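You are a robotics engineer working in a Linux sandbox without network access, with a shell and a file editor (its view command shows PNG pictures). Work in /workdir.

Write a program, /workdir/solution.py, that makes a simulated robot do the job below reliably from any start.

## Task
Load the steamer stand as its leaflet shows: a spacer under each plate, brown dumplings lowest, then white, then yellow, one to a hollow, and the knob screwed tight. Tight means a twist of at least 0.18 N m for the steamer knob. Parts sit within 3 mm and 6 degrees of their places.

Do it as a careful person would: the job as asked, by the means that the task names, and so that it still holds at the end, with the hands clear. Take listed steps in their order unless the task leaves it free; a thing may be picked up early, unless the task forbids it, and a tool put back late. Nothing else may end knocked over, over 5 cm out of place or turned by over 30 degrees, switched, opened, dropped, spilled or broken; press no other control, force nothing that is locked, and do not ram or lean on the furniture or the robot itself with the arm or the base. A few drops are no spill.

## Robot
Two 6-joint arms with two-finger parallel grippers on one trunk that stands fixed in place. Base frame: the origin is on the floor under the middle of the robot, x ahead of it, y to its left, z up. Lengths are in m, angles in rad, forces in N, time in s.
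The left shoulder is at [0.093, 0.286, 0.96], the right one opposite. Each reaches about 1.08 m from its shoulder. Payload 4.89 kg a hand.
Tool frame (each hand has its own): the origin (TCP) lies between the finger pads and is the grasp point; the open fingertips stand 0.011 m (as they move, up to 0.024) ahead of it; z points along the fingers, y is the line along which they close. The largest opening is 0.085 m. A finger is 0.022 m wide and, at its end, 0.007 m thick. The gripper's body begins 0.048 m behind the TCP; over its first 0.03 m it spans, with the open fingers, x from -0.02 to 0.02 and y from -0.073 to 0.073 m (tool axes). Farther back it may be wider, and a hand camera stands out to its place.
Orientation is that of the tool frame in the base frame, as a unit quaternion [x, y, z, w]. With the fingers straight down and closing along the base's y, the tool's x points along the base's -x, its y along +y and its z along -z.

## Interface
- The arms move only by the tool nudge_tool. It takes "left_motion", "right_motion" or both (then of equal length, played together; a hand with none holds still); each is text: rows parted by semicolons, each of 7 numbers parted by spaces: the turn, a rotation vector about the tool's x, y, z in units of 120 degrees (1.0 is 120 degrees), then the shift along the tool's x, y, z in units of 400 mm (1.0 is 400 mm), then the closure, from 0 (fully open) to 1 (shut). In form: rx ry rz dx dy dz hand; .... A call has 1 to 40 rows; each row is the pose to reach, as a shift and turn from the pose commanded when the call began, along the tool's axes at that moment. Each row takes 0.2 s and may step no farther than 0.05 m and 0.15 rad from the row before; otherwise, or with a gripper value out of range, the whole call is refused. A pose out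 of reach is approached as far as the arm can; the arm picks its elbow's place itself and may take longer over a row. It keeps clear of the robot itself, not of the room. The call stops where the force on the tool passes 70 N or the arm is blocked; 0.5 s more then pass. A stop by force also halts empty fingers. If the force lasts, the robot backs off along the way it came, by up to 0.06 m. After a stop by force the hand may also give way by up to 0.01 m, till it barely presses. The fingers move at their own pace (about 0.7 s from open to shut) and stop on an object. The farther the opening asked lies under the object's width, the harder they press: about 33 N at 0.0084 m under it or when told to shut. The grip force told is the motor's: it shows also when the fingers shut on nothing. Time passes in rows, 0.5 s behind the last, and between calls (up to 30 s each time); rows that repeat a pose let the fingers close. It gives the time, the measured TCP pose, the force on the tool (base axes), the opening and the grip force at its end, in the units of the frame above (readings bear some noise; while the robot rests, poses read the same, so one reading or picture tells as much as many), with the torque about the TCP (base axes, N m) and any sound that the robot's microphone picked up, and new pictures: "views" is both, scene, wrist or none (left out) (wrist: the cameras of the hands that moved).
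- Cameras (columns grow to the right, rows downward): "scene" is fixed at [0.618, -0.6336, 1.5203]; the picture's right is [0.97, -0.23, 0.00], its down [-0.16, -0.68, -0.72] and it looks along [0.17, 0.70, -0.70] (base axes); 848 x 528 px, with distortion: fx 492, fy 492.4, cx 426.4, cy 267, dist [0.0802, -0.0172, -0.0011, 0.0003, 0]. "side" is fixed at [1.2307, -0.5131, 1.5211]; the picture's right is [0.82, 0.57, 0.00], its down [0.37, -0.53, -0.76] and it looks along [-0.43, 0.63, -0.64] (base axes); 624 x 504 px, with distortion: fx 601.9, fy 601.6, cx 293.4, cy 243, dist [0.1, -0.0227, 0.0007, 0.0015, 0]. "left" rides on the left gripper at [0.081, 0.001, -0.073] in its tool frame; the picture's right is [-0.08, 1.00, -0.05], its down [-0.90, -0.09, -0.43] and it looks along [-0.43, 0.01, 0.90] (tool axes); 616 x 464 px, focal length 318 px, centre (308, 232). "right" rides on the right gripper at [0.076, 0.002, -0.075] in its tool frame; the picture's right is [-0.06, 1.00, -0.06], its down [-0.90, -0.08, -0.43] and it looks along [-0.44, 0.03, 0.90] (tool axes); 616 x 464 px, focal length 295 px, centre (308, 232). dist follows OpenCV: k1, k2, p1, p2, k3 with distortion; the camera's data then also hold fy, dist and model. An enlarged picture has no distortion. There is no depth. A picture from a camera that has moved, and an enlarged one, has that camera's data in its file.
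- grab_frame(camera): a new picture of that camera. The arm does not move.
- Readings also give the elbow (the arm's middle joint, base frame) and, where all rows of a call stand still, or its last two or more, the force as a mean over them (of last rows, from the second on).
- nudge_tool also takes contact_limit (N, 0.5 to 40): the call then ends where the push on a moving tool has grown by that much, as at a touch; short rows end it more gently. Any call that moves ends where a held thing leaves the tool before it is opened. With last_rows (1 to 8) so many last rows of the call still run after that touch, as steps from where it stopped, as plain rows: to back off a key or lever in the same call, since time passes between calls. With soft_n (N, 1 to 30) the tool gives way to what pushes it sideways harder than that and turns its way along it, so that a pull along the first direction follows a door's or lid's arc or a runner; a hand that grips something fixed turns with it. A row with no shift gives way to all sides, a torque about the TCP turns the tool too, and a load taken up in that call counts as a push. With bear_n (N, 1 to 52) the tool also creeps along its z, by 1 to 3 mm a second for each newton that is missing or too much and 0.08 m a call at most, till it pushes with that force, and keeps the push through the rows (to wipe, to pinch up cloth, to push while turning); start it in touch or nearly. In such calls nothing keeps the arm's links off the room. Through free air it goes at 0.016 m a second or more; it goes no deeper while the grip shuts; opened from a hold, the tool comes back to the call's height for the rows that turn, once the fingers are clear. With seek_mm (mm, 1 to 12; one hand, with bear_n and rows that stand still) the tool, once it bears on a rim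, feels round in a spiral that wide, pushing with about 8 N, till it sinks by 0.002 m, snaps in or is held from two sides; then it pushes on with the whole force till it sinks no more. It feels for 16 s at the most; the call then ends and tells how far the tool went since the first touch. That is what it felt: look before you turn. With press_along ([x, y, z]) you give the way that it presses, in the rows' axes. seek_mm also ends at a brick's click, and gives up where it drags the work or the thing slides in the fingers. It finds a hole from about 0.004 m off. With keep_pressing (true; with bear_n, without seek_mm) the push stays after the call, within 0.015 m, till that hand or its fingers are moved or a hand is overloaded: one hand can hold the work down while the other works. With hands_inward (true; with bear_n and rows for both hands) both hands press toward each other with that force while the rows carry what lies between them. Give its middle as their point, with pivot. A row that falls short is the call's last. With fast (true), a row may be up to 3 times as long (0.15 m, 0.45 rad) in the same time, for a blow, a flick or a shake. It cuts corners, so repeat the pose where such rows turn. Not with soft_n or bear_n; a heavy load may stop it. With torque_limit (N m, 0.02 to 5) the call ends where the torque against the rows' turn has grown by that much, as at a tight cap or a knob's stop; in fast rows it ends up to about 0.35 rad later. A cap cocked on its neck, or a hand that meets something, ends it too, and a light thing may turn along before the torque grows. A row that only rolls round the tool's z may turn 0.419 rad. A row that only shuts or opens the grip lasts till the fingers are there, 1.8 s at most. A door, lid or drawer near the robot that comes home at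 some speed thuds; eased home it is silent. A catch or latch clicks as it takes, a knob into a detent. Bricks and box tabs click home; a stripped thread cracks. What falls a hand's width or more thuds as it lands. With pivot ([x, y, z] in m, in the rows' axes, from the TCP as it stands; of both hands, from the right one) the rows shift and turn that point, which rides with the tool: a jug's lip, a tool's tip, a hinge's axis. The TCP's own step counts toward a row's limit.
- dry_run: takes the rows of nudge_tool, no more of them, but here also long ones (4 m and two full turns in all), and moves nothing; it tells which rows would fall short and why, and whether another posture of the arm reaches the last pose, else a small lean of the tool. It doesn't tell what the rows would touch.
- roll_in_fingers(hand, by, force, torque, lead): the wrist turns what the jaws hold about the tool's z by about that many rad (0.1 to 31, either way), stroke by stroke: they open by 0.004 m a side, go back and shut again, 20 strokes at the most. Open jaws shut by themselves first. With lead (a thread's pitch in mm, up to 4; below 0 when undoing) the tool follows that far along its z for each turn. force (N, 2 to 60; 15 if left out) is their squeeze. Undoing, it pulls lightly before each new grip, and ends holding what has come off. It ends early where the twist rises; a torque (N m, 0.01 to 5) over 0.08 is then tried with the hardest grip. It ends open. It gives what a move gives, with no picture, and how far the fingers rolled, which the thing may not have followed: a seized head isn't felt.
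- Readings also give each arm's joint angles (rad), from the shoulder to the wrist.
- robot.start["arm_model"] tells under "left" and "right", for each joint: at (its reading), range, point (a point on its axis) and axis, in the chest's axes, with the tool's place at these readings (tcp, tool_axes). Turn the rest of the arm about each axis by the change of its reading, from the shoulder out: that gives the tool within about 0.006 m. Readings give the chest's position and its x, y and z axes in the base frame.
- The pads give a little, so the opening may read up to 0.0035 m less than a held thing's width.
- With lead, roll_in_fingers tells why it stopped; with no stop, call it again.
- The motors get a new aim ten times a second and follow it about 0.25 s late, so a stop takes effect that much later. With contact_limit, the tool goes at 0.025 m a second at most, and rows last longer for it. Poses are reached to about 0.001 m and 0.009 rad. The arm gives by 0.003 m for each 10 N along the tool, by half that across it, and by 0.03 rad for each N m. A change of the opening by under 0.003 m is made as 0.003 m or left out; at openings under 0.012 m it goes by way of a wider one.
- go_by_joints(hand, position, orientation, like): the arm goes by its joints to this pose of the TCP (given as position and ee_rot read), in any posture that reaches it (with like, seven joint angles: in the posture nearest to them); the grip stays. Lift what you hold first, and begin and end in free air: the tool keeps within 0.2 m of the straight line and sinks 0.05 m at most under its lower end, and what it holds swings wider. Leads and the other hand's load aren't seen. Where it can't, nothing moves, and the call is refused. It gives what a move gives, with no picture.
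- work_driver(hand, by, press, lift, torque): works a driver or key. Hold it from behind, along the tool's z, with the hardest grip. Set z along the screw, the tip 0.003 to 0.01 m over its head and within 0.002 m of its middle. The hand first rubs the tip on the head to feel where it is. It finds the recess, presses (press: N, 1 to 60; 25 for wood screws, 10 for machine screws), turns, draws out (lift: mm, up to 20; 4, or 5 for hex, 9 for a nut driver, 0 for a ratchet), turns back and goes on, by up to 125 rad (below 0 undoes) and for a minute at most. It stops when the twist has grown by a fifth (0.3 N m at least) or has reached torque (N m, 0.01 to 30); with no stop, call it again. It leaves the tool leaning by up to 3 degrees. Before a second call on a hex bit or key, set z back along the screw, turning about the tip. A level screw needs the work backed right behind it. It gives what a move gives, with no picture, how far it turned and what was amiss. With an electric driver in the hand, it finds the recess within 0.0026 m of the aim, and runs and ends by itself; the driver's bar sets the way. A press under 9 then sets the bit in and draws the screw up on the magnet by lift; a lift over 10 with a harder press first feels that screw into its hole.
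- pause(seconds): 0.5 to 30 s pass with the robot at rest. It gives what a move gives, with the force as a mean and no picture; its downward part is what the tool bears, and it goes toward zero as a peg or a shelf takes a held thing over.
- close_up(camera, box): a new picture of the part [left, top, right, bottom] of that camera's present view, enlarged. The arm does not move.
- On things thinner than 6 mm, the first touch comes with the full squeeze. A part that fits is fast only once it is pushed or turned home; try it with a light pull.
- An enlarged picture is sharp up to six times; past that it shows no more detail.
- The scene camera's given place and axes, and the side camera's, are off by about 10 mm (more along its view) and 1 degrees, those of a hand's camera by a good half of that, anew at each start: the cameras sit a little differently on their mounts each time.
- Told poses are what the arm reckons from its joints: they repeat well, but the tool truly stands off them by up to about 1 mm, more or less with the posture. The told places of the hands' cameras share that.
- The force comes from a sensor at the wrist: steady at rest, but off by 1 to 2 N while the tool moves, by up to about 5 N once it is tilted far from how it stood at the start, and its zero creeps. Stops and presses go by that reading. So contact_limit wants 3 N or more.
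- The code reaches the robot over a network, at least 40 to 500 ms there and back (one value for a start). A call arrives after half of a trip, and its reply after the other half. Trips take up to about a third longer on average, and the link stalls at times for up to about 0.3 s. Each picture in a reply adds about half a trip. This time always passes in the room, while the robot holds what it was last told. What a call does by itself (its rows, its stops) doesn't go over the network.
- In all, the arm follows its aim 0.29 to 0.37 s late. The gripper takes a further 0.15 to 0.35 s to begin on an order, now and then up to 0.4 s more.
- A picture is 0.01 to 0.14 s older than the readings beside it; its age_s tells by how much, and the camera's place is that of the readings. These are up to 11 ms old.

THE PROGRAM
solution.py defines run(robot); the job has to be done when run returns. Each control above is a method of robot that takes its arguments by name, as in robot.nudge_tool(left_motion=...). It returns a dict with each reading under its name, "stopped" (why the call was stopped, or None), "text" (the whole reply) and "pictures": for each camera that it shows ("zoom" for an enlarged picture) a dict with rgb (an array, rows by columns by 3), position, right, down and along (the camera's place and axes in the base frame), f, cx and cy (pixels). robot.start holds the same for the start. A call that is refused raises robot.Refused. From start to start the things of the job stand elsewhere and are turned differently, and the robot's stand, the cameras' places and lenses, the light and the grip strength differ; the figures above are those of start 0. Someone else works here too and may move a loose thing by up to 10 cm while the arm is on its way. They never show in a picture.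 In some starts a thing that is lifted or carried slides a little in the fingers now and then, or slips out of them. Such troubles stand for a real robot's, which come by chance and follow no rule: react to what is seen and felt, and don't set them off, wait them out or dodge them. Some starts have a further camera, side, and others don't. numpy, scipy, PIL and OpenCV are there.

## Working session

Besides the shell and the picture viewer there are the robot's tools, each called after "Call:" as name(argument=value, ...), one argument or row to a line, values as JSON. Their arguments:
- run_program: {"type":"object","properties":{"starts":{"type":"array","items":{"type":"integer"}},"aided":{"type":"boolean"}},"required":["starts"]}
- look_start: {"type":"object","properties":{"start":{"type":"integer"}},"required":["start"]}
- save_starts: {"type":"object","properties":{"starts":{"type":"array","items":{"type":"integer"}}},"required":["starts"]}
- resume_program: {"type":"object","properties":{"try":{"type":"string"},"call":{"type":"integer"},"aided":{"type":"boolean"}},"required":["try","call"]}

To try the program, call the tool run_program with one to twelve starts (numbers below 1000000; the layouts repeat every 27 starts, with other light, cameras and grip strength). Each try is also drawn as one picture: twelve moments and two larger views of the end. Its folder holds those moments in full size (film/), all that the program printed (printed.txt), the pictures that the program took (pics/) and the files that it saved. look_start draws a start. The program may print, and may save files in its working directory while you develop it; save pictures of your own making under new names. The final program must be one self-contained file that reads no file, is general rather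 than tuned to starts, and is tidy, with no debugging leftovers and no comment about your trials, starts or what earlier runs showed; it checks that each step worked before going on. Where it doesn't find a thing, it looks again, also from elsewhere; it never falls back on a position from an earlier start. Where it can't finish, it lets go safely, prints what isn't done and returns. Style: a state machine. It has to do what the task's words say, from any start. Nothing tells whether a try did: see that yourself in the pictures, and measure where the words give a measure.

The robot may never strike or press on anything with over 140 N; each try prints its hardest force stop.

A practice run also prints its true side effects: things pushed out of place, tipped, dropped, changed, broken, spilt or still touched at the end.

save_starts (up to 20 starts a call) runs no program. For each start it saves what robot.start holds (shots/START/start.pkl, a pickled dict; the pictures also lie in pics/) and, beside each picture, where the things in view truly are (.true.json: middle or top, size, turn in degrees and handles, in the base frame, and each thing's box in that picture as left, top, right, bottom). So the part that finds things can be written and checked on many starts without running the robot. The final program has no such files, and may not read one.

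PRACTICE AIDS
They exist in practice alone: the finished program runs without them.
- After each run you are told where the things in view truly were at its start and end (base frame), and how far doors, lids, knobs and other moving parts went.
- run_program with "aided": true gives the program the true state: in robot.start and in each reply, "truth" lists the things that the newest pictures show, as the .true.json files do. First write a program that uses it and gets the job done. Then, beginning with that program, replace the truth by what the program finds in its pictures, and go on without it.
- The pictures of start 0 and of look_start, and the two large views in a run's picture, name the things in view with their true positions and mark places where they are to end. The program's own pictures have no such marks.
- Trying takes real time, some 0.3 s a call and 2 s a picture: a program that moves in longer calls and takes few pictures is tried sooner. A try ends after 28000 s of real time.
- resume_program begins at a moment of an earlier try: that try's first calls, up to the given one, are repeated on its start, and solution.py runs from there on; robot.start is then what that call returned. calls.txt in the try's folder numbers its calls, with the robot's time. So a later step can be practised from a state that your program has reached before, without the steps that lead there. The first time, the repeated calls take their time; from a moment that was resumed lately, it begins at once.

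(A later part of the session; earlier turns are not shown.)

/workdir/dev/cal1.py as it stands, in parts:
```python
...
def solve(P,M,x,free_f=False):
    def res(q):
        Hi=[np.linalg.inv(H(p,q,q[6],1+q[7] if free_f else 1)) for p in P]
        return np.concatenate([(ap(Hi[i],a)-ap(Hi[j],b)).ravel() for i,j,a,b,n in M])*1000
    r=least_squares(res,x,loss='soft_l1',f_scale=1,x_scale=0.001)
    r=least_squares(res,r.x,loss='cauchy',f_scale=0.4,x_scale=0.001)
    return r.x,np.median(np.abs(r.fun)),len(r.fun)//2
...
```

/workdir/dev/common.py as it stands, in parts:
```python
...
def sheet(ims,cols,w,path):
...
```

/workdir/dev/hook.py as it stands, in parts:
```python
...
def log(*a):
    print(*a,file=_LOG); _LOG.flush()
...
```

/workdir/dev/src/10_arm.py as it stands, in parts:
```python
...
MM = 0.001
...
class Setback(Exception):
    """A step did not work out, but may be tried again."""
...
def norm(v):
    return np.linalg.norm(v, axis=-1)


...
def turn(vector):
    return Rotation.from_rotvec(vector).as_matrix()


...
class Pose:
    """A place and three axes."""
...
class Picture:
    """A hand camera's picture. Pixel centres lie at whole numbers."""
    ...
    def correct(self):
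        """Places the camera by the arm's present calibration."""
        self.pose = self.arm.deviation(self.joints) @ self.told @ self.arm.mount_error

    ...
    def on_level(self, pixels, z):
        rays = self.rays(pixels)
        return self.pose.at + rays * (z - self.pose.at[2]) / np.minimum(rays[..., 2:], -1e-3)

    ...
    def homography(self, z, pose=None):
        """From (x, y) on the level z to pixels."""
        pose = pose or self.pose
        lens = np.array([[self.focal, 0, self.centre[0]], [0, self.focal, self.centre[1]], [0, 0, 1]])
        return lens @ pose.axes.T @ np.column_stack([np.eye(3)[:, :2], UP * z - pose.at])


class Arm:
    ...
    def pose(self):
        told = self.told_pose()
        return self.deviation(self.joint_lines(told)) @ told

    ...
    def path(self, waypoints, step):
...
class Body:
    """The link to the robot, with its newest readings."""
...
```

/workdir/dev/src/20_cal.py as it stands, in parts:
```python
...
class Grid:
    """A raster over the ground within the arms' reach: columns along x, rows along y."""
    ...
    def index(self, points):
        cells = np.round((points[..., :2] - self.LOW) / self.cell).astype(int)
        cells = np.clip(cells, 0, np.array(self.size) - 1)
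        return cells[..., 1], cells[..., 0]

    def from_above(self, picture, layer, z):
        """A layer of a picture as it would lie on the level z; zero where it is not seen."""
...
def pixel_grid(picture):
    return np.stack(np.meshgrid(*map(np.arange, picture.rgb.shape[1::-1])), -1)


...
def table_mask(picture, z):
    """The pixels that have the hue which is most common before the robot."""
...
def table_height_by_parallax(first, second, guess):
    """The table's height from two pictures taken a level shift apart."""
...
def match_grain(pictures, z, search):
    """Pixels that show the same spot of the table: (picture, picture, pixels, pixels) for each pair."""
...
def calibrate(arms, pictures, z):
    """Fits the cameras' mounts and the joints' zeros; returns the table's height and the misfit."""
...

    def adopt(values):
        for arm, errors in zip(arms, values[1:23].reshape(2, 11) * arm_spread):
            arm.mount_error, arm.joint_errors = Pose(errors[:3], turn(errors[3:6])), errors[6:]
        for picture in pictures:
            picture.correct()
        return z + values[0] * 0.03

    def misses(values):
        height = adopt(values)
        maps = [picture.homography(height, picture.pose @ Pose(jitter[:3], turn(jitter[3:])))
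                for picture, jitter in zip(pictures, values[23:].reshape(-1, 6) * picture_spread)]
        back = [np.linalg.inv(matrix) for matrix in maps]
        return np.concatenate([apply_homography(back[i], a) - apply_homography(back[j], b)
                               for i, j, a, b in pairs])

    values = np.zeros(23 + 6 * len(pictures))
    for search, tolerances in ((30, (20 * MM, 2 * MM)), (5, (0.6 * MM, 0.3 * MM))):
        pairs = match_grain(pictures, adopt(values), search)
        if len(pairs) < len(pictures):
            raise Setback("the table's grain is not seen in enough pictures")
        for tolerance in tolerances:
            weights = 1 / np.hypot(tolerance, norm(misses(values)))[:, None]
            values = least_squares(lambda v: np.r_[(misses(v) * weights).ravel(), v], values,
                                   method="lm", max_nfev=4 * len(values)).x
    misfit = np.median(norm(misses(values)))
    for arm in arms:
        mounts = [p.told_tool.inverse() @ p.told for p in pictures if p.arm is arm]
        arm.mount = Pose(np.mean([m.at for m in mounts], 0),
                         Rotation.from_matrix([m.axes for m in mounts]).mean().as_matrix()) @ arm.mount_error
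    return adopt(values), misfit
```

Call:
run_program(
  starts=[0,3,5,7,15,17,20,24],
  aided=true,
)

```text
start 0: the program ran to its end; ended at 45 s after 28 calls; force stops 0; side effects: none; picture: runs/008_start0/film.png
truly, at the start (base frame, m): steamer stand middle [0.913, 0.291, 0.836], turned 92.0 degrees; spacer tube middle [0.64, 0.195, 0.749], turned 140.0 degrees; steamer plate middle [0.69, 0.337, 0.752], turned -26.0 degrees; jaggery dumpling middle [0.86, -0.003, 0.752], turned -68.0 degrees; jaggery dumpling middle [0.9, -0.117, 0.752], turned -178.0 degrees; jaggery dumpling middle [0.731, -0.027, 0.752], turned 135.0 degrees; jaggery dumpling middle [0.78, 0.032, 0.752], turned -32.0 degrees; spacer tube middle [0.717, 0.14, 0.749], turned 36.0 degrees; steamer plate middle [0.713, 0.535, 0.752], turned -51.0 degrees; rice dumpling middle [0.842, -0.165, 0.757], turned -95.0 degrees; rice dumpling middle [0.787, -0.105, 0.757], turned -91.0 degrees; rice dumpling middle [0.848, -0.079, 0.757], turned 147.0 degrees; rice dumpling middle [0.752, -0.073, 0.757], turned 80.0 degrees; spacer tube middle [0.792, 0.133, 0.749], turned 79.0 degrees; steamer plate middle [0.94, 0.531, 0.752], turned 143.0 degrees; saffron dumpling middle [0.828, 0.065, 0.759], turned -11.0 degrees
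truly, at the end (base frame, m): steamer stand middle [0.913, 0.291, 0.836], turned 92.0 degrees; spacer tube middle [0.64, 0.195, 0.749], turned 140.0 degrees; steamer plate middle [0.69, 0.337, 0.752], turned -26.0 degrees; jaggery dumpling middle [0.86, -0.003, 0.752], turned -68.0 degrees; jaggery dumpling middle [0.9, -0.117, 0.752], turned -178.0 degrees; jaggery dumpling middle [0.731, -0.027, 0.752], turned 135.0 degrees; jaggery dumpling middle [0.78, 0.032, 0.752], turned -32.0 degrees; spacer tube middle [0.717, 0.14, 0.749], turned 36.0 degrees; steamer plate middle [0.713, 0.535, 0.752], turned -51.0 degrees; rice dumpling middle [0.842, -0.165, 0.757], turned -95.0 degrees; rice dumpling middle [0.787, -0.105, 0.757], turned -91.0 degrees; rice dumpling middle [0.848, -0.079, 0.757], turned 147.0 degrees; rice dumpling middle [0.752, -0.073, 0.757], turned 80.0 degrees; spacer tube middle [0.792, 0.133, 0.749], turned 79.0 degrees; steamer plate middle [0.94, 0.531, 0.752], turned 143.0 degrees; saffron dumpling middle [0.828, 0.065, 0.759], turned -11.0 degrees

start 3: the program ran to its end; ended at 40 s after 28 calls; force stops 0; side effects: none; picture: runs/008_start3/film.png
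truly, at the start (base frame, m): steamer stand middle [0.713, -0.12, 0.833], turned 115.0 degrees; spacer tube middle [0.79, -0.582, 0.75], turned 111.0 degrees; steamer plate middle [0.764, 0.118, 0.753], turned -71.0 degrees; jaggery dumpling middle [0.892, -0.28, 0.753], turned -139.0 degrees; jaggery dumpling middle [0.75, -0.37, 0.753], turned 133.0 degrees; jaggery dumpling middle [0.898, -0.336, 0.753], turned 113.0 degrees; jaggery dumpling middle [0.827, -0.291, 0.753], turned -97.0 degrees; spacer tube middle [0.982, -0.331, 0.75], turned 151.0 degrees; steamer plate middle [0.89, 0.358, 0.753], turned 41.0 degrees; rice dumpling middle [0.741, -0.485, 0.758], turned 126.0 degrees; rice dumpling middle [0.828, -0.364, 0.758], turned -22.0 degrees; rice dumpling middle [0.807, -0.418, 0.758], turned -148.0 degrees; rice dumpling middle [0.798, -0.466, 0.758], turned -87.0 degrees; spacer tube middle [0.897, -0.142, 0.75], turned -152.0 degrees; steamer plate middle [1.004, 0.172, 0.753], turned 160.0 degrees; saffron dumpling middle [0.741, -0.295, 0.76], turned 12.0 degrees
truly, at the end (base frame, m): steamer stand middle [0.713, -0.12, 0.833], turned 115.0 degrees; spacer tube middle [0.79, -0.582, 0.75], turned 111.0 degrees; steamer plate middle [0.764, 0.118, 0.753], turned -71.0 degrees; jaggery dumpling middle [0.892, -0.28, 0.753], turned -139.0 degrees; jaggery dumpling middle [0.75, -0.37, 0.753], turned 133.0 degrees; jaggery dumpling middle [0.898, -0.336, 0.753], turned 113.0 degrees; jaggery dumpling middle [0.827, -0.291, 0.753], turned -97.0 degrees; spacer tube middle [0.982, -0.331, 0.75], turned 151.0 degrees; steamer plate middle [0.89, 0.358, 0.753], turned 41.0 degrees; rice dumpling middle [0.741, -0.485, 0.758], turned 126.0 degrees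; rice dumpling middle [0.828, -0.364, 0.758], turned -22.0 degrees; rice dumpling middle [0.807, -0.418, 0.758], turned -148.0 degrees; rice dumpling middle [0.798, -0.466, 0.758], turned -87.0 degrees; spacer tube middle [0.897, -0.142, 0.75], turned -152.0 degrees; steamer plate middle [1.004, 0.172, 0.753], turned 160.0 degrees; saffron dumpling middle [0.741, -0.295, 0.76], turned 12.0 degrees

start 5: the program ran to its end; ended at 45 s after 28 calls; force stops 0; side effects: none; picture: runs/008_start5/film.png
truly, at the start (base frame, m): steamer stand middle [0.82, 0.221, 0.822], turned -104.0 degrees; spacer tube middle [0.729, 0.195, 0.745], turned 73.0 degrees; steamer plate middle [0.683, 0.423, 0.748], turned -44.0 degrees; jaggery dumpling middle [0.935, -0.115, 0.748], turned -40.0 degrees; jaggery dumpling middle [0.882, 0.014, 0.748], turned 127.0 degrees; jaggery dumpling middle [0.923, -0.04, 0.748], turned -74.0 degrees; jaggery dumpling middle [0.879, -0.13, 0.748], turned -6.0 degrees; spacer tube middle [0.924, -0.194, 0.745], turned 4.0 degrees; steamer plate middle [0.652, 0.704, 0.748], turned -68.0 degrees; rice dumpling middle [0.827, 0.035, 0.753], turned 172.0 degrees; rice dumpling middle [0.832, -0.026, 0.753], turned -35.0 degrees; rice dumpling middle [0.813, -0.073, 0.753], turned 58.0 degrees; rice dumpling middle [0.808, -0.153, 0.753], turned 103.0 degrees; spacer tube middle [0.679, 0.289, 0.745], turned 179.0 degrees; steamer plate middle [0.966, 0.576, 0.748], turned -83.0 degrees; saffron dumpling middle [0.873, 0.071, 0.755], turned 161.0 degrees
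truly, at the end (base frame, m): steamer stand middle [0.82, 0.221, 0.822], turned -104.0 degrees; spacer tube middle [0.729, 0.195, 0.745], turned 73.0 degrees; steamer plate middle [0.683, 0.423, 0.748], turned -44.0 degrees; jaggery dumpling middle [0.935, -0.115, 0.748], turned -40.0 degrees; jaggery dumpling middle [0.882, 0.014, 0.748], turned 127.0 degrees; jaggery dumpling middle [0.923, -0.04, 0.748], turned -74.0 degrees; jaggery dumpling middle [0.879, -0.13, 0.748], turned -6.0 degrees; spacer tube middle [0.924, -0.194, 0.745], turned 4.0 degrees; steamer plate middle [0.652, 0.704, 0.748], turned -68.0 degrees; rice dumpling middle [0.827, 0.035, 0.753], turned 172.0 degrees; rice dumpling middle [0.832, -0.026, 0.753], turned -35.0 degrees; rice dumpling middle [0.813, -0.073, 0.753], turned 58.0 degrees; rice dumpling middle [0.808, -0.153, 0.753], turned 103.0 degrees; spacer tube middle [0.679, 0.289, 0.745], turned 179.0 degrees; steamer plate middle [0.966, 0.576, 0.748], turned -83.0 degrees; saffron dumpling middle [0.873, 0.071, 0.755], turned 161.0 degrees

start 7: the program ran to its end; ended at 49 s after 28 calls; force stops 0; side effects: none; picture: runs/008_start7/film.png
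truly, at the start (base frame, m): steamer stand middle [0.961, 0.091, 0.831], turned -47.0 degrees; spacer tube middle [0.611, -0.089, 0.751], turned 47.0 degrees; steamer plate middle [0.744, 0.241, 0.754], turned -40.0 degrees; jaggery dumpling middle [0.878, -0.236, 0.754], turned -32.0 degrees; jaggery dumpling middle [0.754, -0.144, 0.754], turned 70.0 degrees; jaggery dumpling middle [0.832, -0.199, 0.754], turned -62.0 degrees; jaggery dumpling middle [0.741, -0.255, 0.754], turned -141.0 degrees; spacer tube middle [0.829, 0.073, 0.751], turned 173.0 degrees; steamer plate middle [0.723, 0.454, 0.754], turned -59.0 degrees; rice dumpling middle [0.877, -0.104, 0.758], turned 63.0 degrees; rice dumpling middle [0.808, -0.146, 0.758], turned -125.0 degrees; rice dumpling middle [0.832, -0.076, 0.758], turned 24.0 degrees; rice dumpling middle [0.87, -0.293, 0.758], turned -9.0 degrees; spacer tube middle [0.626, -0.186, 0.751], turned 95.0 degrees; steamer plate middle [0.915, 0.365, 0.754], turned -65.0 degrees; saffron dumpling middle [0.773, -0.07, 0.761], turned 37.0 degrees
truly, at the end (base frame, m): steamer stand middle [0.961, 0.091, 0.831], turned -47.0 degrees; spacer tube middle [0.611, -0.089, 0.751], turned 47.0 degrees; steamer plate middle [0.744, 0.241, 0.754], turned -40.0 degrees; jaggery dumpling middle [0.878, -0.236, 0.754], turned -32.0 degrees; jaggery dumpling middle [0.754, -0.144, 0.754], turned 70.0 degrees; jaggery dumpling middle [0.832, -0.199, 0.754], turned -62.0 degrees; jaggery dumpling middle [0.741, -0.255, 0.754], turned -141.0 degrees; spacer tube middle [0.829, 0.073, 0.751], turned 173.0 degrees; steamer plate middle [0.723, 0.454, 0.754], turned -59.0 degrees; rice dumpling middle [0.877, -0.104, 0.758], turned 63.0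 degrees; rice dumpling middle [0.808, -0.146, 0.758], turned -125.0 degrees; rice dumpling middle [0.832, -0.076, 0.758], turned 24.0 degrees; rice dumpling middle [0.87, -0.293, 0.758], turned -9.0 degrees; spacer tube middle [0.626, -0.186, 0.751], turned 95.0 degrees; steamer plate middle [0.915, 0.365, 0.754], turned -65.0 degrees; saffron dumpling middle [0.773, -0.07, 0.761], turned 37.0 degrees

start 15: the program ran to its end; ended at 39 s after 28 calls; force stops 0; side effects: none; picture: runs/008_start15/film.png
truly, at the start (base frame, m): steamer stand middle [0.934, 0.034, 0.842], turned 108.0 degrees; spacer tube middle [0.644, -0.183, 0.76], turned -10.0 degrees; steamer plate middle [0.741, 0.174, 0.763], turned -31.0 degrees; jaggery dumpling middle [0.779, -0.21, 0.763], turned -62.0 degrees; jaggery dumpling middle [0.871, -0.368, 0.763], turned 148.0 degrees; jaggery dumpling middle [0.852, -0.187, 0.763], turned 93.0 degrees; jaggery dumpling middle [0.805, -0.307, 0.763], turned 9.0 degrees; spacer tube middle [0.887, -0.081, 0.76], turned 153.0 degrees; steamer plate middle [0.718, 0.354, 0.763], turned -43.0 degrees; rice dumpling middle [0.922, -0.141, 0.768], turned -36.0 degrees; rice dumpling middle [0.856, -0.25, 0.768], turned -28.0 degrees; rice dumpling middle [0.785, -0.26, 0.768], turned -24.0 degrees; rice dumpling middle [0.803, -0.353, 0.768], turned -105.0 degrees; spacer tube middle [1.092, -0.262, 0.76], turned -27.0 degrees; steamer plate middle [0.878, 0.275, 0.763], turned -28.0 degrees; saffron dumpling middle [0.864, -0.307, 0.77], turned -19.0 degrees
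truly, at the end (base frame, m): steamer stand middle [0.934, 0.034, 0.842], turned 108.0 degrees; spacer tube middle [0.644, -0.183, 0.76], turned -10.0 degrees; steamer plate middle [0.741, 0.174, 0.763], turned -31.0 degrees; jaggery dumpling middle [0.779, -0.21, 0.763], turned -62.0 degrees; jaggery dumpling middle [0.871, -0.368, 0.763], turned 148.0 degrees; jaggery dumpling middle [0.852, -0.187, 0.763], turned 93.0 degrees; jaggery dumpling middle [0.805, -0.307, 0.763], turned 9.0 degrees; spacer tube middle [0.887, -0.081, 0.76], turned 153.0 degrees; steamer plate middle [0.718, 0.354, 0.763], turned -43.0 degrees; rice dumpling middle [0.922, -0.141, 0.768], turned -36.0 degrees; rice dumpling middle [0.856, -0.25, 0.768], turned -28.0 degrees; rice dumpling middle [0.785, -0.26, 0.768], turned -24.0 degrees; rice dumpling middle [0.803, -0.353, 0.768], turned -105.0 degrees; spacer tube middle [1.092, -0.262, 0.76], turned -27.0 degrees; steamer plate middle [0.878, 0.275, 0.763], turned -28.0 degrees; saffron dumpling middle [0.864, -0.307, 0.77], turned -19.0 degrees

start 17: the program ran to its end; ended at 42 s after 28 calls; force stops 0; side effects: none; picture: runs/008_start17/film.png
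truly, at the start (base frame, m): steamer stand middle [0.853, 0.047, 0.852], turned -168.0 degrees; spacer tube middle [0.674, -0.265, 0.763], turned -105.0 degrees; steamer plate middle [0.719, 0.25, 0.766], turned -54.0 degrees; jaggery dumpling middle [0.805, -0.122, 0.765], turned -112.0 degrees; jaggery dumpling middle [0.774, -0.313, 0.766], turned -29.0 degrees; jaggery dumpling middle [0.841, -0.254, 0.765], turned 51.0 degrees; jaggery dumpling middle [0.908, -0.276, 0.765], turned 177.0 degrees; spacer tube middle [0.98, -0.061, 0.763], turned -9.0 degrees; steamer plate middle [0.715, 0.444, 0.766], turned -44.0 degrees; rice dumpling middle [0.853, -0.109, 0.77], turned 57.0 degrees; rice dumpling middle [0.881, -0.317, 0.77], turned 149.0 degrees; rice dumpling middle [0.775, -0.246, 0.77], turned 0.0 degrees; rice dumpling middle [0.9, -0.17, 0.77], turned 91.0 degrees; spacer tube middle [0.672, -0.176, 0.763], turned -17.0 degrees; steamer plate middle [0.908, 0.339, 0.766], turned -27.0 degrees; saffron dumpling middle [0.781, -0.188, 0.773], turned -70.0 degrees
truly, at the end (base frame, m): steamer stand middle [0.853, 0.047, 0.852], turned -168.0 degrees; spacer tube middle [0.674, -0.265, 0.763], turned -105.0 degrees; steamer plate middle [0.719, 0.25, 0.766], turned -54.0 degrees; jaggery dumpling middle [0.805, -0.122, 0.765], turned -112.0 degrees; jaggery dumpling middle [0.774, -0.313, 0.766], turned -29.0 degrees; jaggery dumpling middle [0.841, -0.254, 0.765], turned 51.0 degrees; jaggery dumpling middle [0.908, -0.276, 0.765], turned 177.0 degrees; spacer tube middle [0.98, -0.061, 0.763], turned -9.0 degrees; steamer plate middle [0.715, 0.444, 0.766], turned -44.0 degrees; rice dumpling middle [0.853, -0.109, 0.77], turned 57.0 degrees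; rice dumpling middle [0.881, -0.317, 0.77], turned 149.0 degrees; rice dumpling middle [0.775, -0.246, 0.77], turned 0.0 degrees; rice dumpling middle [0.9, -0.17, 0.77], turned 91.0 degrees; spacer tube middle [0.672, -0.176, 0.763], turned -17.0 degrees; steamer plate middle [0.908, 0.339, 0.766], turned -27.0 degrees; saffron dumpling middle [0.781, -0.188, 0.773], turned -70.0 degrees

start 20: the program ran to its end; ended at 40 s after 28 calls; force stops 0; side effects: none; picture: runs/008_start20/film.png
truly, at the start (base frame, m): steamer stand middle [0.978, 0.096, 0.84], turned -76.0 degrees; spacer tube middle [0.776, -0.384, 0.76], turned 159.0 degrees; steamer plate middle [0.725, 0.312, 0.763], turned -47.0 degrees; jaggery dumpling middle [0.812, -0.25, 0.763], turned 82.0 degrees; jaggery dumpling middle [0.84, -0.193, 0.763], turned 157.0 degrees; jaggery dumpling middle [0.785, -0.181, 0.763], turned 10.0 degrees; jaggery dumpling middle [0.838, -0.133, 0.763], turned -39.0 degrees; spacer tube middle [0.814, 0.091, 0.76], turned -103.0 degrees; steamer plate middle [0.705, 0.526, 0.763], turned -52.0 degrees; rice dumpling middle [0.853, -0.083, 0.767], turned -164.0 degrees; rice dumpling middle [0.757, -0.22, 0.767], turned -128.0 degrees; rice dumpling middle [0.78, -0.125, 0.767], turned -149.0 degrees; rice dumpling middle [0.785, -0.055, 0.767], turned -118.0 degrees; spacer tube middle [0.698, -0.066, 0.76], turned -84.0 degrees; steamer plate middle [0.92, 0.402, 0.763], turned -16.0 degrees; saffron dumpling middle [0.921, -0.093, 0.77], turned 124.0 degrees
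truly, at the end (base frame, m): steamer stand middle [0.978, 0.096, 0.84], turned -76.0 degrees; spacer tube middle [0.776, -0.384, 0.76], turned 159.0 degrees; steamer plate middle [0.725, 0.312, 0.763], turned -47.0 degrees; jaggery dumpling middle [0.812, -0.25, 0.763], turned 82.0 degrees; jaggery dumpling middle [0.84, -0.193, 0.763], turned 157.0 degrees; jaggery dumpling middle [0.785, -0.181, 0.763], turned 10.0 degrees; jaggery dumpling middle [0.838, -0.133, 0.763], turned -39.0 degrees; spacer tube middle [0.814, 0.091, 0.76], turned -103.0 degrees; steamer plate middle [0.705, 0.526, 0.763], turned -52.0 degrees; rice dumpling middle [0.853, -0.083, 0.767], turned -164.0 degrees; rice dumpling middle [0.757, -0.22, 0.767], turned -128.0 degrees; rice dumpling middle [0.78, -0.125, 0.767], turned -149.0 degrees; rice dumpling middle [0.785, -0.055, 0.767], turned -118.0 degrees; spacer tube middle [0.698, -0.066, 0.76], turned -84.0 degrees; steamer plate middle [0.92, 0.402, 0.763], turned -16.0 degrees; saffron dumpling middle [0.921, -0.093, 0.77], turned 124.0 degrees

start 24: the program ran to its end; ended at 39 s after 28 calls; force stops 0; side effects: none; picture: runs/008_start24/film.png
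truly, at the start (base frame, m): steamer stand middle [0.857, -0.073, 0.829], turned 170.0 degrees; spacer tube middle [0.741, -0.046, 0.747], turned 175.0 degrees; steamer plate middle [0.699, 0.138, 0.75], turned -59.0 degrees; jaggery dumpling middle [0.883, -0.397, 0.75], turned -36.0 degrees; jaggery dumpling middle [0.858, -0.26, 0.75], turned -1.0 degrees; jaggery dumpling middle [0.912, -0.254, 0.75], turned 52.0 degrees; jaggery dumpling middle [0.922, -0.2, 0.75], turned -113.0 degrees; spacer tube middle [0.695, -0.246, 0.747], turned 77.0 degrees; steamer plate middle [0.699, 0.404, 0.75], turned 5.0 degrees; rice dumpling middle [0.977, -0.245, 0.754], turned 95.0 degrees; rice dumpling middle [0.987, -0.397, 0.754], turned 17.0 degrees; rice dumpling middle [0.937, -0.304, 0.754], turned -98.0 degrees; rice dumpling middle [0.936, -0.367, 0.754], turned 79.0 degrees; spacer tube middle [1.01, -0.456, 0.747], turned 158.0 degrees; steamer plate middle [0.957, 0.241, 0.75], turned 144.0 degrees; saffron dumpling middle [0.979, -0.176, 0.757], turned 138.0 degrees
truly, at the end (base frame, m): steamer stand middle [0.857, -0.073, 0.829], turned 170.0 degrees; spacer tube middle [0.741, -0.046, 0.747], turned 175.0 degrees; steamer plate middle [0.699, 0.138, 0.75], turned -59.0 degrees; jaggery dumpling middle [0.883, -0.397, 0.75], turned -36.0 degrees; jaggery dumpling middle [0.858, -0.26, 0.75], turned -1.0 degrees; jaggery dumpling middle [0.912, -0.254, 0.75], turned 52.0 degrees; jaggery dumpling middle [0.922, -0.2, 0.75], turned -113.0 degrees; spacer tube middle [0.695, -0.246, 0.747], turned 77.0 degrees; steamer plate middle [0.699, 0.404, 0.75], turned 5.0 degrees; rice dumpling middle [0.977, -0.245, 0.754], turned 95.0 degrees; rice dumpling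 middle [0.987, -0.397, 0.754], turned 17.0 degrees; rice dumpling middle [0.937, -0.304, 0.754], turned -98.0 degrees; rice dumpling middle [0.936, -0.367, 0.754], turned 79.0 degrees; spacer tube middle [1.01, -0.456, 0.747], turned 158.0 degrees; steamer plate middle [0.957, 0.241, 0.75], turned 144.0 degrees; saffron dumpling middle [0.979, -0.176, 0.757], turned 138.0 degrees
```

```bash
cd /workdir; cat runs/008_start0/log.txt; for d in runs/008_*; do sed -n 3p $d/log.txt; tail -n 3 $d/log.txt; done; ls runs/008_start0/pics | tail -5
```

```text
[np.True_, np.True_] None [array([ 0.    , -0.0004, -0.0006]), array([ 0.0002, -0.0001,  0.0001])]
[np.True_, np.True_] None [array([0.    , 0.0007, 0.    ]), array([-0.001 ,  0.0003,  0.0007])]
[np.float64(0.7435), np.float64(0.7430000000000001)]
[np.True_, np.True_] None [array([ 0.0004, -0.0006, -0.0004]), array([ 0.0003, -0.0006,  0.0008])]
[np.True_, np.True_] None [array([-0.0006,  0.0004,  0.001 ]), array([ 0.    , -0.0005, -0.0015])]
[np.True_, np.True_] None [array([ 0.0004,  0.0006, -0.0007]), array([0.0004, 0.0011, 0.    ])]
[np.True_, np.True_] None [array([-0.0005, -0.0002,  0.0008]), array([ 0.    , -0.0003,  0.0005])]
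[np.True_, np.True_] None [array([-0.0001, -0.0001, -0.0004]), array([ 0.    ,  0.    , -0.0006])]
[np.True_, np.True_] None [array([ 0.0001, -0.0006,  0.0005]), array([ 0.0003, -0.0004, -0.0004])]
(np.float64(0.7363985058532472), np.float64(0.00020891515474247301)) [0.736, 0.936] 21.1899254322052
[0.0038 0.0014 0.0069] [-0.0003  0.0002 -0.0005  0.0007 -0.0006]
[ 0.0032 -0.0005  0.0032] [-0.0002 -0.0005  0.0003  0.0008 -0.0001]
[np.float64(0.7435), np.float64(0.7430000000000001)]
(np.float64(0.7363985058532472), np.float64(0.00020891515474247301)) [0.736, 0.936] 21.1899254322052
[0.0038 0.0014 0.0069] [-0.0003  0.0002 -0.0005  0.0007 -0.0006]
[ 0.0032 -0.0005  0.0032] [-0.0002 -0.0005  0.0003  0.0008 -0.0001]
[np.float64(0.7540000000000001), np.float64(0.7530000000000001)]
(np.float64(0.7480829307912109), np.float64(0.0001784547608034869)) [0.748, 0.935] 28.755717754364014
[-0.0045  0.0041  0.0059] [-0.0001 -0.      0.0003 -0.0001  0.0005]
[0.0053 0.0021 0.0029] [ 0.0004  0.0007  0.0005 -0.0007  0.0005]
[np.float64(0.7500000000000001), np.float64(0.7465000000000002)]
(np.float64(0.7492723586518222), np.float64(0.00013136080817464715)) [0.75, 0.954] 25.530725955963135
[-0.0011 -0.0069  0.0009] [ 0.0027  0.0004 -0.0018  0.0035 -0.0048]
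[-0.0053 -0.0016 -0.003 ] [-0.0003  0.0003  0.0008 -0.0017 -0.0011]
[np.float64(0.7500000000000001), np.float64(0.7540000000000001)]
(np.float64(0.747578675630681), np.float64(0.00022823177119998066)) [0.748, 0.932] 26.059558868408203
[-0.0072 -0.0028  0.0034] [-0.0011 -0.0008 -0.     -0.0012  0.0025]
[-0.0051 -0.0044  0.005 ] [-0.0007  0.0003  0.0009 -0.0015  0.001 ]
[np.float64(0.7395), np.float64(0.7430000000000001)]
(np.float64(0.7345475892735827), np.float64(0.00022013865239165167)) [0.735, 0.923] 23.76443314552307
[-0.0007  0.0036  0.0012] [-0.0007  0.0007 -0.0002 -0.0014  0.0013]
[-0.0063 -0.0048  0.0049] [ 0.0006 -0.0014 -0.0002 -0.0008  0.0008]
[np.float64(0.7280000000000001), np.float64(0.7395)]
(np.float64(0.7382830204210629), np.float64(0.0001545926593455655)) [0.738, 0.928] 25.45516014099121
[-0.0063  0.0046 -0.0104] [-0.0001  0.0005  0.0002  0.0008  0.0004]
[-0.0003 -0.0003 -0.0013] [ 0.0001  0.0004  0.0001  0.0001 -0.0002]
[np.float64(0.7465000000000002), np.float64(0.7395)]
(np.float64(0.7342209494112671), np.float64(0.00022861071027510752)) [0.734, 0.909] 26.47352933883667
[-0.0028 -0.0027  0.0096] [ 0.0007  0.0001  0.0012 -0.0003 -0.0001]
[ 0.0034 -0.0016  0.0046] [-0.0004 -0.0006 -0.0001  0.0008  0.0003]
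[np.float64(0.7465000000000002), np.float64(0.7425000000000002)]
(np.float64(0.7394661578333714), np.float64(0.00028995395335000606)) [0.739, 0.922] 19.013226985931396
[-0.0011 -0.0056  0.0024] [-0.0003 -0.0007 -0.0001 -0.0003  0.0005]
[ 0.0075 -0.0005  0.0023] [-0.     -0.      0.0001 -0.0007  0.0004]
028_right.png
031_zoom.json
031_zoom.png
033_zoom.json
033_zoom.png
```

```bash
cd /workdir/dev; cat > tape.py <<'E'
from common import *
import types,sys
def load_src(parts=None):
    m=types.ModuleType('sol'); sys.modules['sol']=m
    for f in sorted(glob.glob('/workdir/dev/src/*.py')):
        exec(compile(open(f).read(),f,'exec'),m.__dict__)
    return m
def read_tape(d):
    T=[];f=open(d+'/tape.pkl','rb')
    while True:
        try: T.append(pickle.load(f))
        except Exception: break
    files=sorted((x for x in glob.glob(d+'/pics/*.png') if not os.path.basename(x).startswith('000_')),key=lambda x:int(os.path.basename(x).split('_')[0]))
    k=0
    for n,name,kw,rep in T:
        for c,p in (rep.get('pictures') or {}).items():
            if name=='start': p['file']=f'{d}/pics/000_{c}.png'
            else:
                while k<len(files) and not files[k].endswith(f'_{c}.png'): k+=1
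                p['file']=files[k] if k<len(files) else None;k+=1
    return T
def withrgb(p): return dict(p,rgb=cv2.imread(p['file'])[...,::-1])
def offline(S,d):
    """body + list of (n, Picture maker)"""
    T=read_tape(d); st=dict(T[0][3]); st['pictures']={c:withrgb(p) for c,p in st['pictures'].items()}
    body=S.Body(types.SimpleNamespace(start=st)); P={}; rd=st
    for n,name,kw,rep in T[1:]:
        if 'left_position' in rep: rd=rep
        if rep.get('pictures') and 'camera' in kw:
            def mk(rd=rd,kw=kw,rep=rep):
                body.readings=rd; p=S.Picture(getattr(body,kw['camera']),withrgb(list(rep['pictures'].values())[0])); p.truth=rep.get('truth'); return p
            P[n]=mk
    return body,P,T
def calibrated(S,d):
    body,P,T=offline(S,d); pics=[P[n]() for n in sorted(P)[:16]]; c=f'/workdir/dev/cache/{os.path.basename(d)}.pkl'
    if not os.path.exists(c):
        z=np.mean([S.table_height_by_parallax(pics[k],pics[k+2],0.77) for k in(0,1)]); z,e=S.calibrate(body.arms,pics,z)
        pickle.dump((z,[(a.mount_error,a.joint_errors,a.mount) for a in body.arms]),open(c,'wb'))
    z,A=pickle.load(open(c,'rb'))
    for a,v in zip(body.arms,A): a.mount_error,a.joint_errors,a.mount=v
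    for p in pics: p.correct()
    return body,pics,z,P,T
E
mkdir -p cache; python3 - <<'E'
s=open('src/20_cal.py').read()
old=s[s.index("    def adopt(values):"):s.index("    misfit = np.median")]
new='''    def adopt(values):
        for arm, errors in zip(arms, values[1:23].reshape(2, 11) * arm_spread):
            arm.mount_error, arm.joint_errors = Pose(errors[:3], turn(errors[3:6])), errors[6:]
        for picture in pictures:
            picture.correct()
        return z + values[0] * 0.03

    def spots(values):
        """Where the matched pixels fall on the table, as seen in the first and the second picture."""
        height = adopt(values)
        back = np.linalg.inv([picture.homography(height, picture.pose @ Pose(jitter[:3], turn(jitter[3:])))
                              for picture, jitter in zip(pictures, values[23:].reshape(-1, 6) * picture_spread)])
        mapped = np.einsum("snij,snj->sni", back[source][..., :2], pixels) + back[source][..., 2]
        return mapped[..., :2] / mapped[..., 2:]

    def misses(values):
        return np.subtract(*spots(values))

    def slopes(values):
        matrix, steps = np.zeros((source.shape[1], 2, len(values))), 1e-3 * np.eye(len(values))
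        present, rows = spots(values), np.arange(source.shape[1])
        for k in range(23):
            matrix[:, :, k] = np.subtract(*(spots(values + steps[k]) - present))
        for k in range(23, 29):
            first, second = spots(values + steps[k::6].sum(0)) - present
            matrix[rows, :, k + 6 * source[0]], matrix[rows, :, k + 6 * source[1]] = first, -second
        return matrix / 1e-3

    values = np.zeros(23 + 6 * len(pictures))
    for search, tolerances in ((30, (30, 10, 3, 1)), (5, (1, 0.5, 0.3, 0.3))):
        pairs = match_grain(pictures, adopt(values), search)
        if len(pairs) < len(pictures):
            raise Setback("the table's grain is not seen in enough pictures")
        source = np.concatenate([np.full((len(a), 2), (i, j)) for i, j, a, _ in pairs]).T
        pixels = np.concatenate([np.stack(pair[2:]) for pair in pairs], 1)
        for tolerance in np.array(tolerances) * MM:
            miss = misses(values)
            weights = 1 / np.hypot(tolerance, norm(miss))[:, None]
            matrix = (slopes(values) * weights[..., None]).reshape(-1, len(values))
            values -= np.linalg.solve(matrix.T @ matrix + np.eye(len(values)),
                                      matrix.T @ (miss * weights).ravel() + values)
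'''
open('src/20_cal.py','w').write(s.replace(old,new))
E
cat > t1.py <<'E'
from tape import *
import time
S=load_src();ims=[]
for d in sorted(glob.glob('/workdir/runs/008_*')):
    t=time.time();body,pics,z,P,T=calibrated(S,d);print(d[-8:],round(z,4),body.left.mount_error.at,'%.1f'%(time.time()-t))
    g=S.Grid(0.002);L=[];N=[]
    for p in pics:
        m=S.table_mask(p,z);lg=np.log(p.rgb.astype(np.float32)+6);lg-=np.median(lg[m],0)
        seen=g.from_above(p,S.norm(p.on_level(S.pixel_grid(p),z)-p.pose.at)<0.62,z+0.014)>0.99
        w=g.from_above(p,lg,z+0.014);w[~seen]=np.nan;L.append(w)
        w=g.from_above(p,m,z+0.014);w[~seen]=np.nan;N.append(w)
    if len(ims)<8:
        ims.append(np.clip(np.exp(np.nan_to_num(np.nanmedian(L,0),nan=-5))*[60,85,80],0,255).astype(np.uint8)[...,::-1]); ims.append((np.nan_to_num(np.nanmean(N,0))*255).astype(np.uint8))
sheet(ims[::2]+ims[1::2],4,400,'/workdir/pics/a.png')
E
python3 -W ignore t1.py
```

```text
8_start0 0.7364 [0.0038 0.0014 0.0069] 5.7
_start15 0.748 [-0.0045  0.0041  0.006 ] 5.5
_start17 0.7493 [-0.0012 -0.0069  0.0009] 5.5
_start20 0.7477 [-0.0072 -0.0028  0.0035] 5.8
_start24 0.7345 [-0.0007  0.0036  0.0013] 5.6
8_start3 0.7382 [-0.0063  0.0046 -0.0104] 5.7
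8_start5 0.7343 [-0.0028 -0.0026  0.0096] 5.2
8_start7 0.7395 [-0.001  -0.0055  0.0024] 5.8
```

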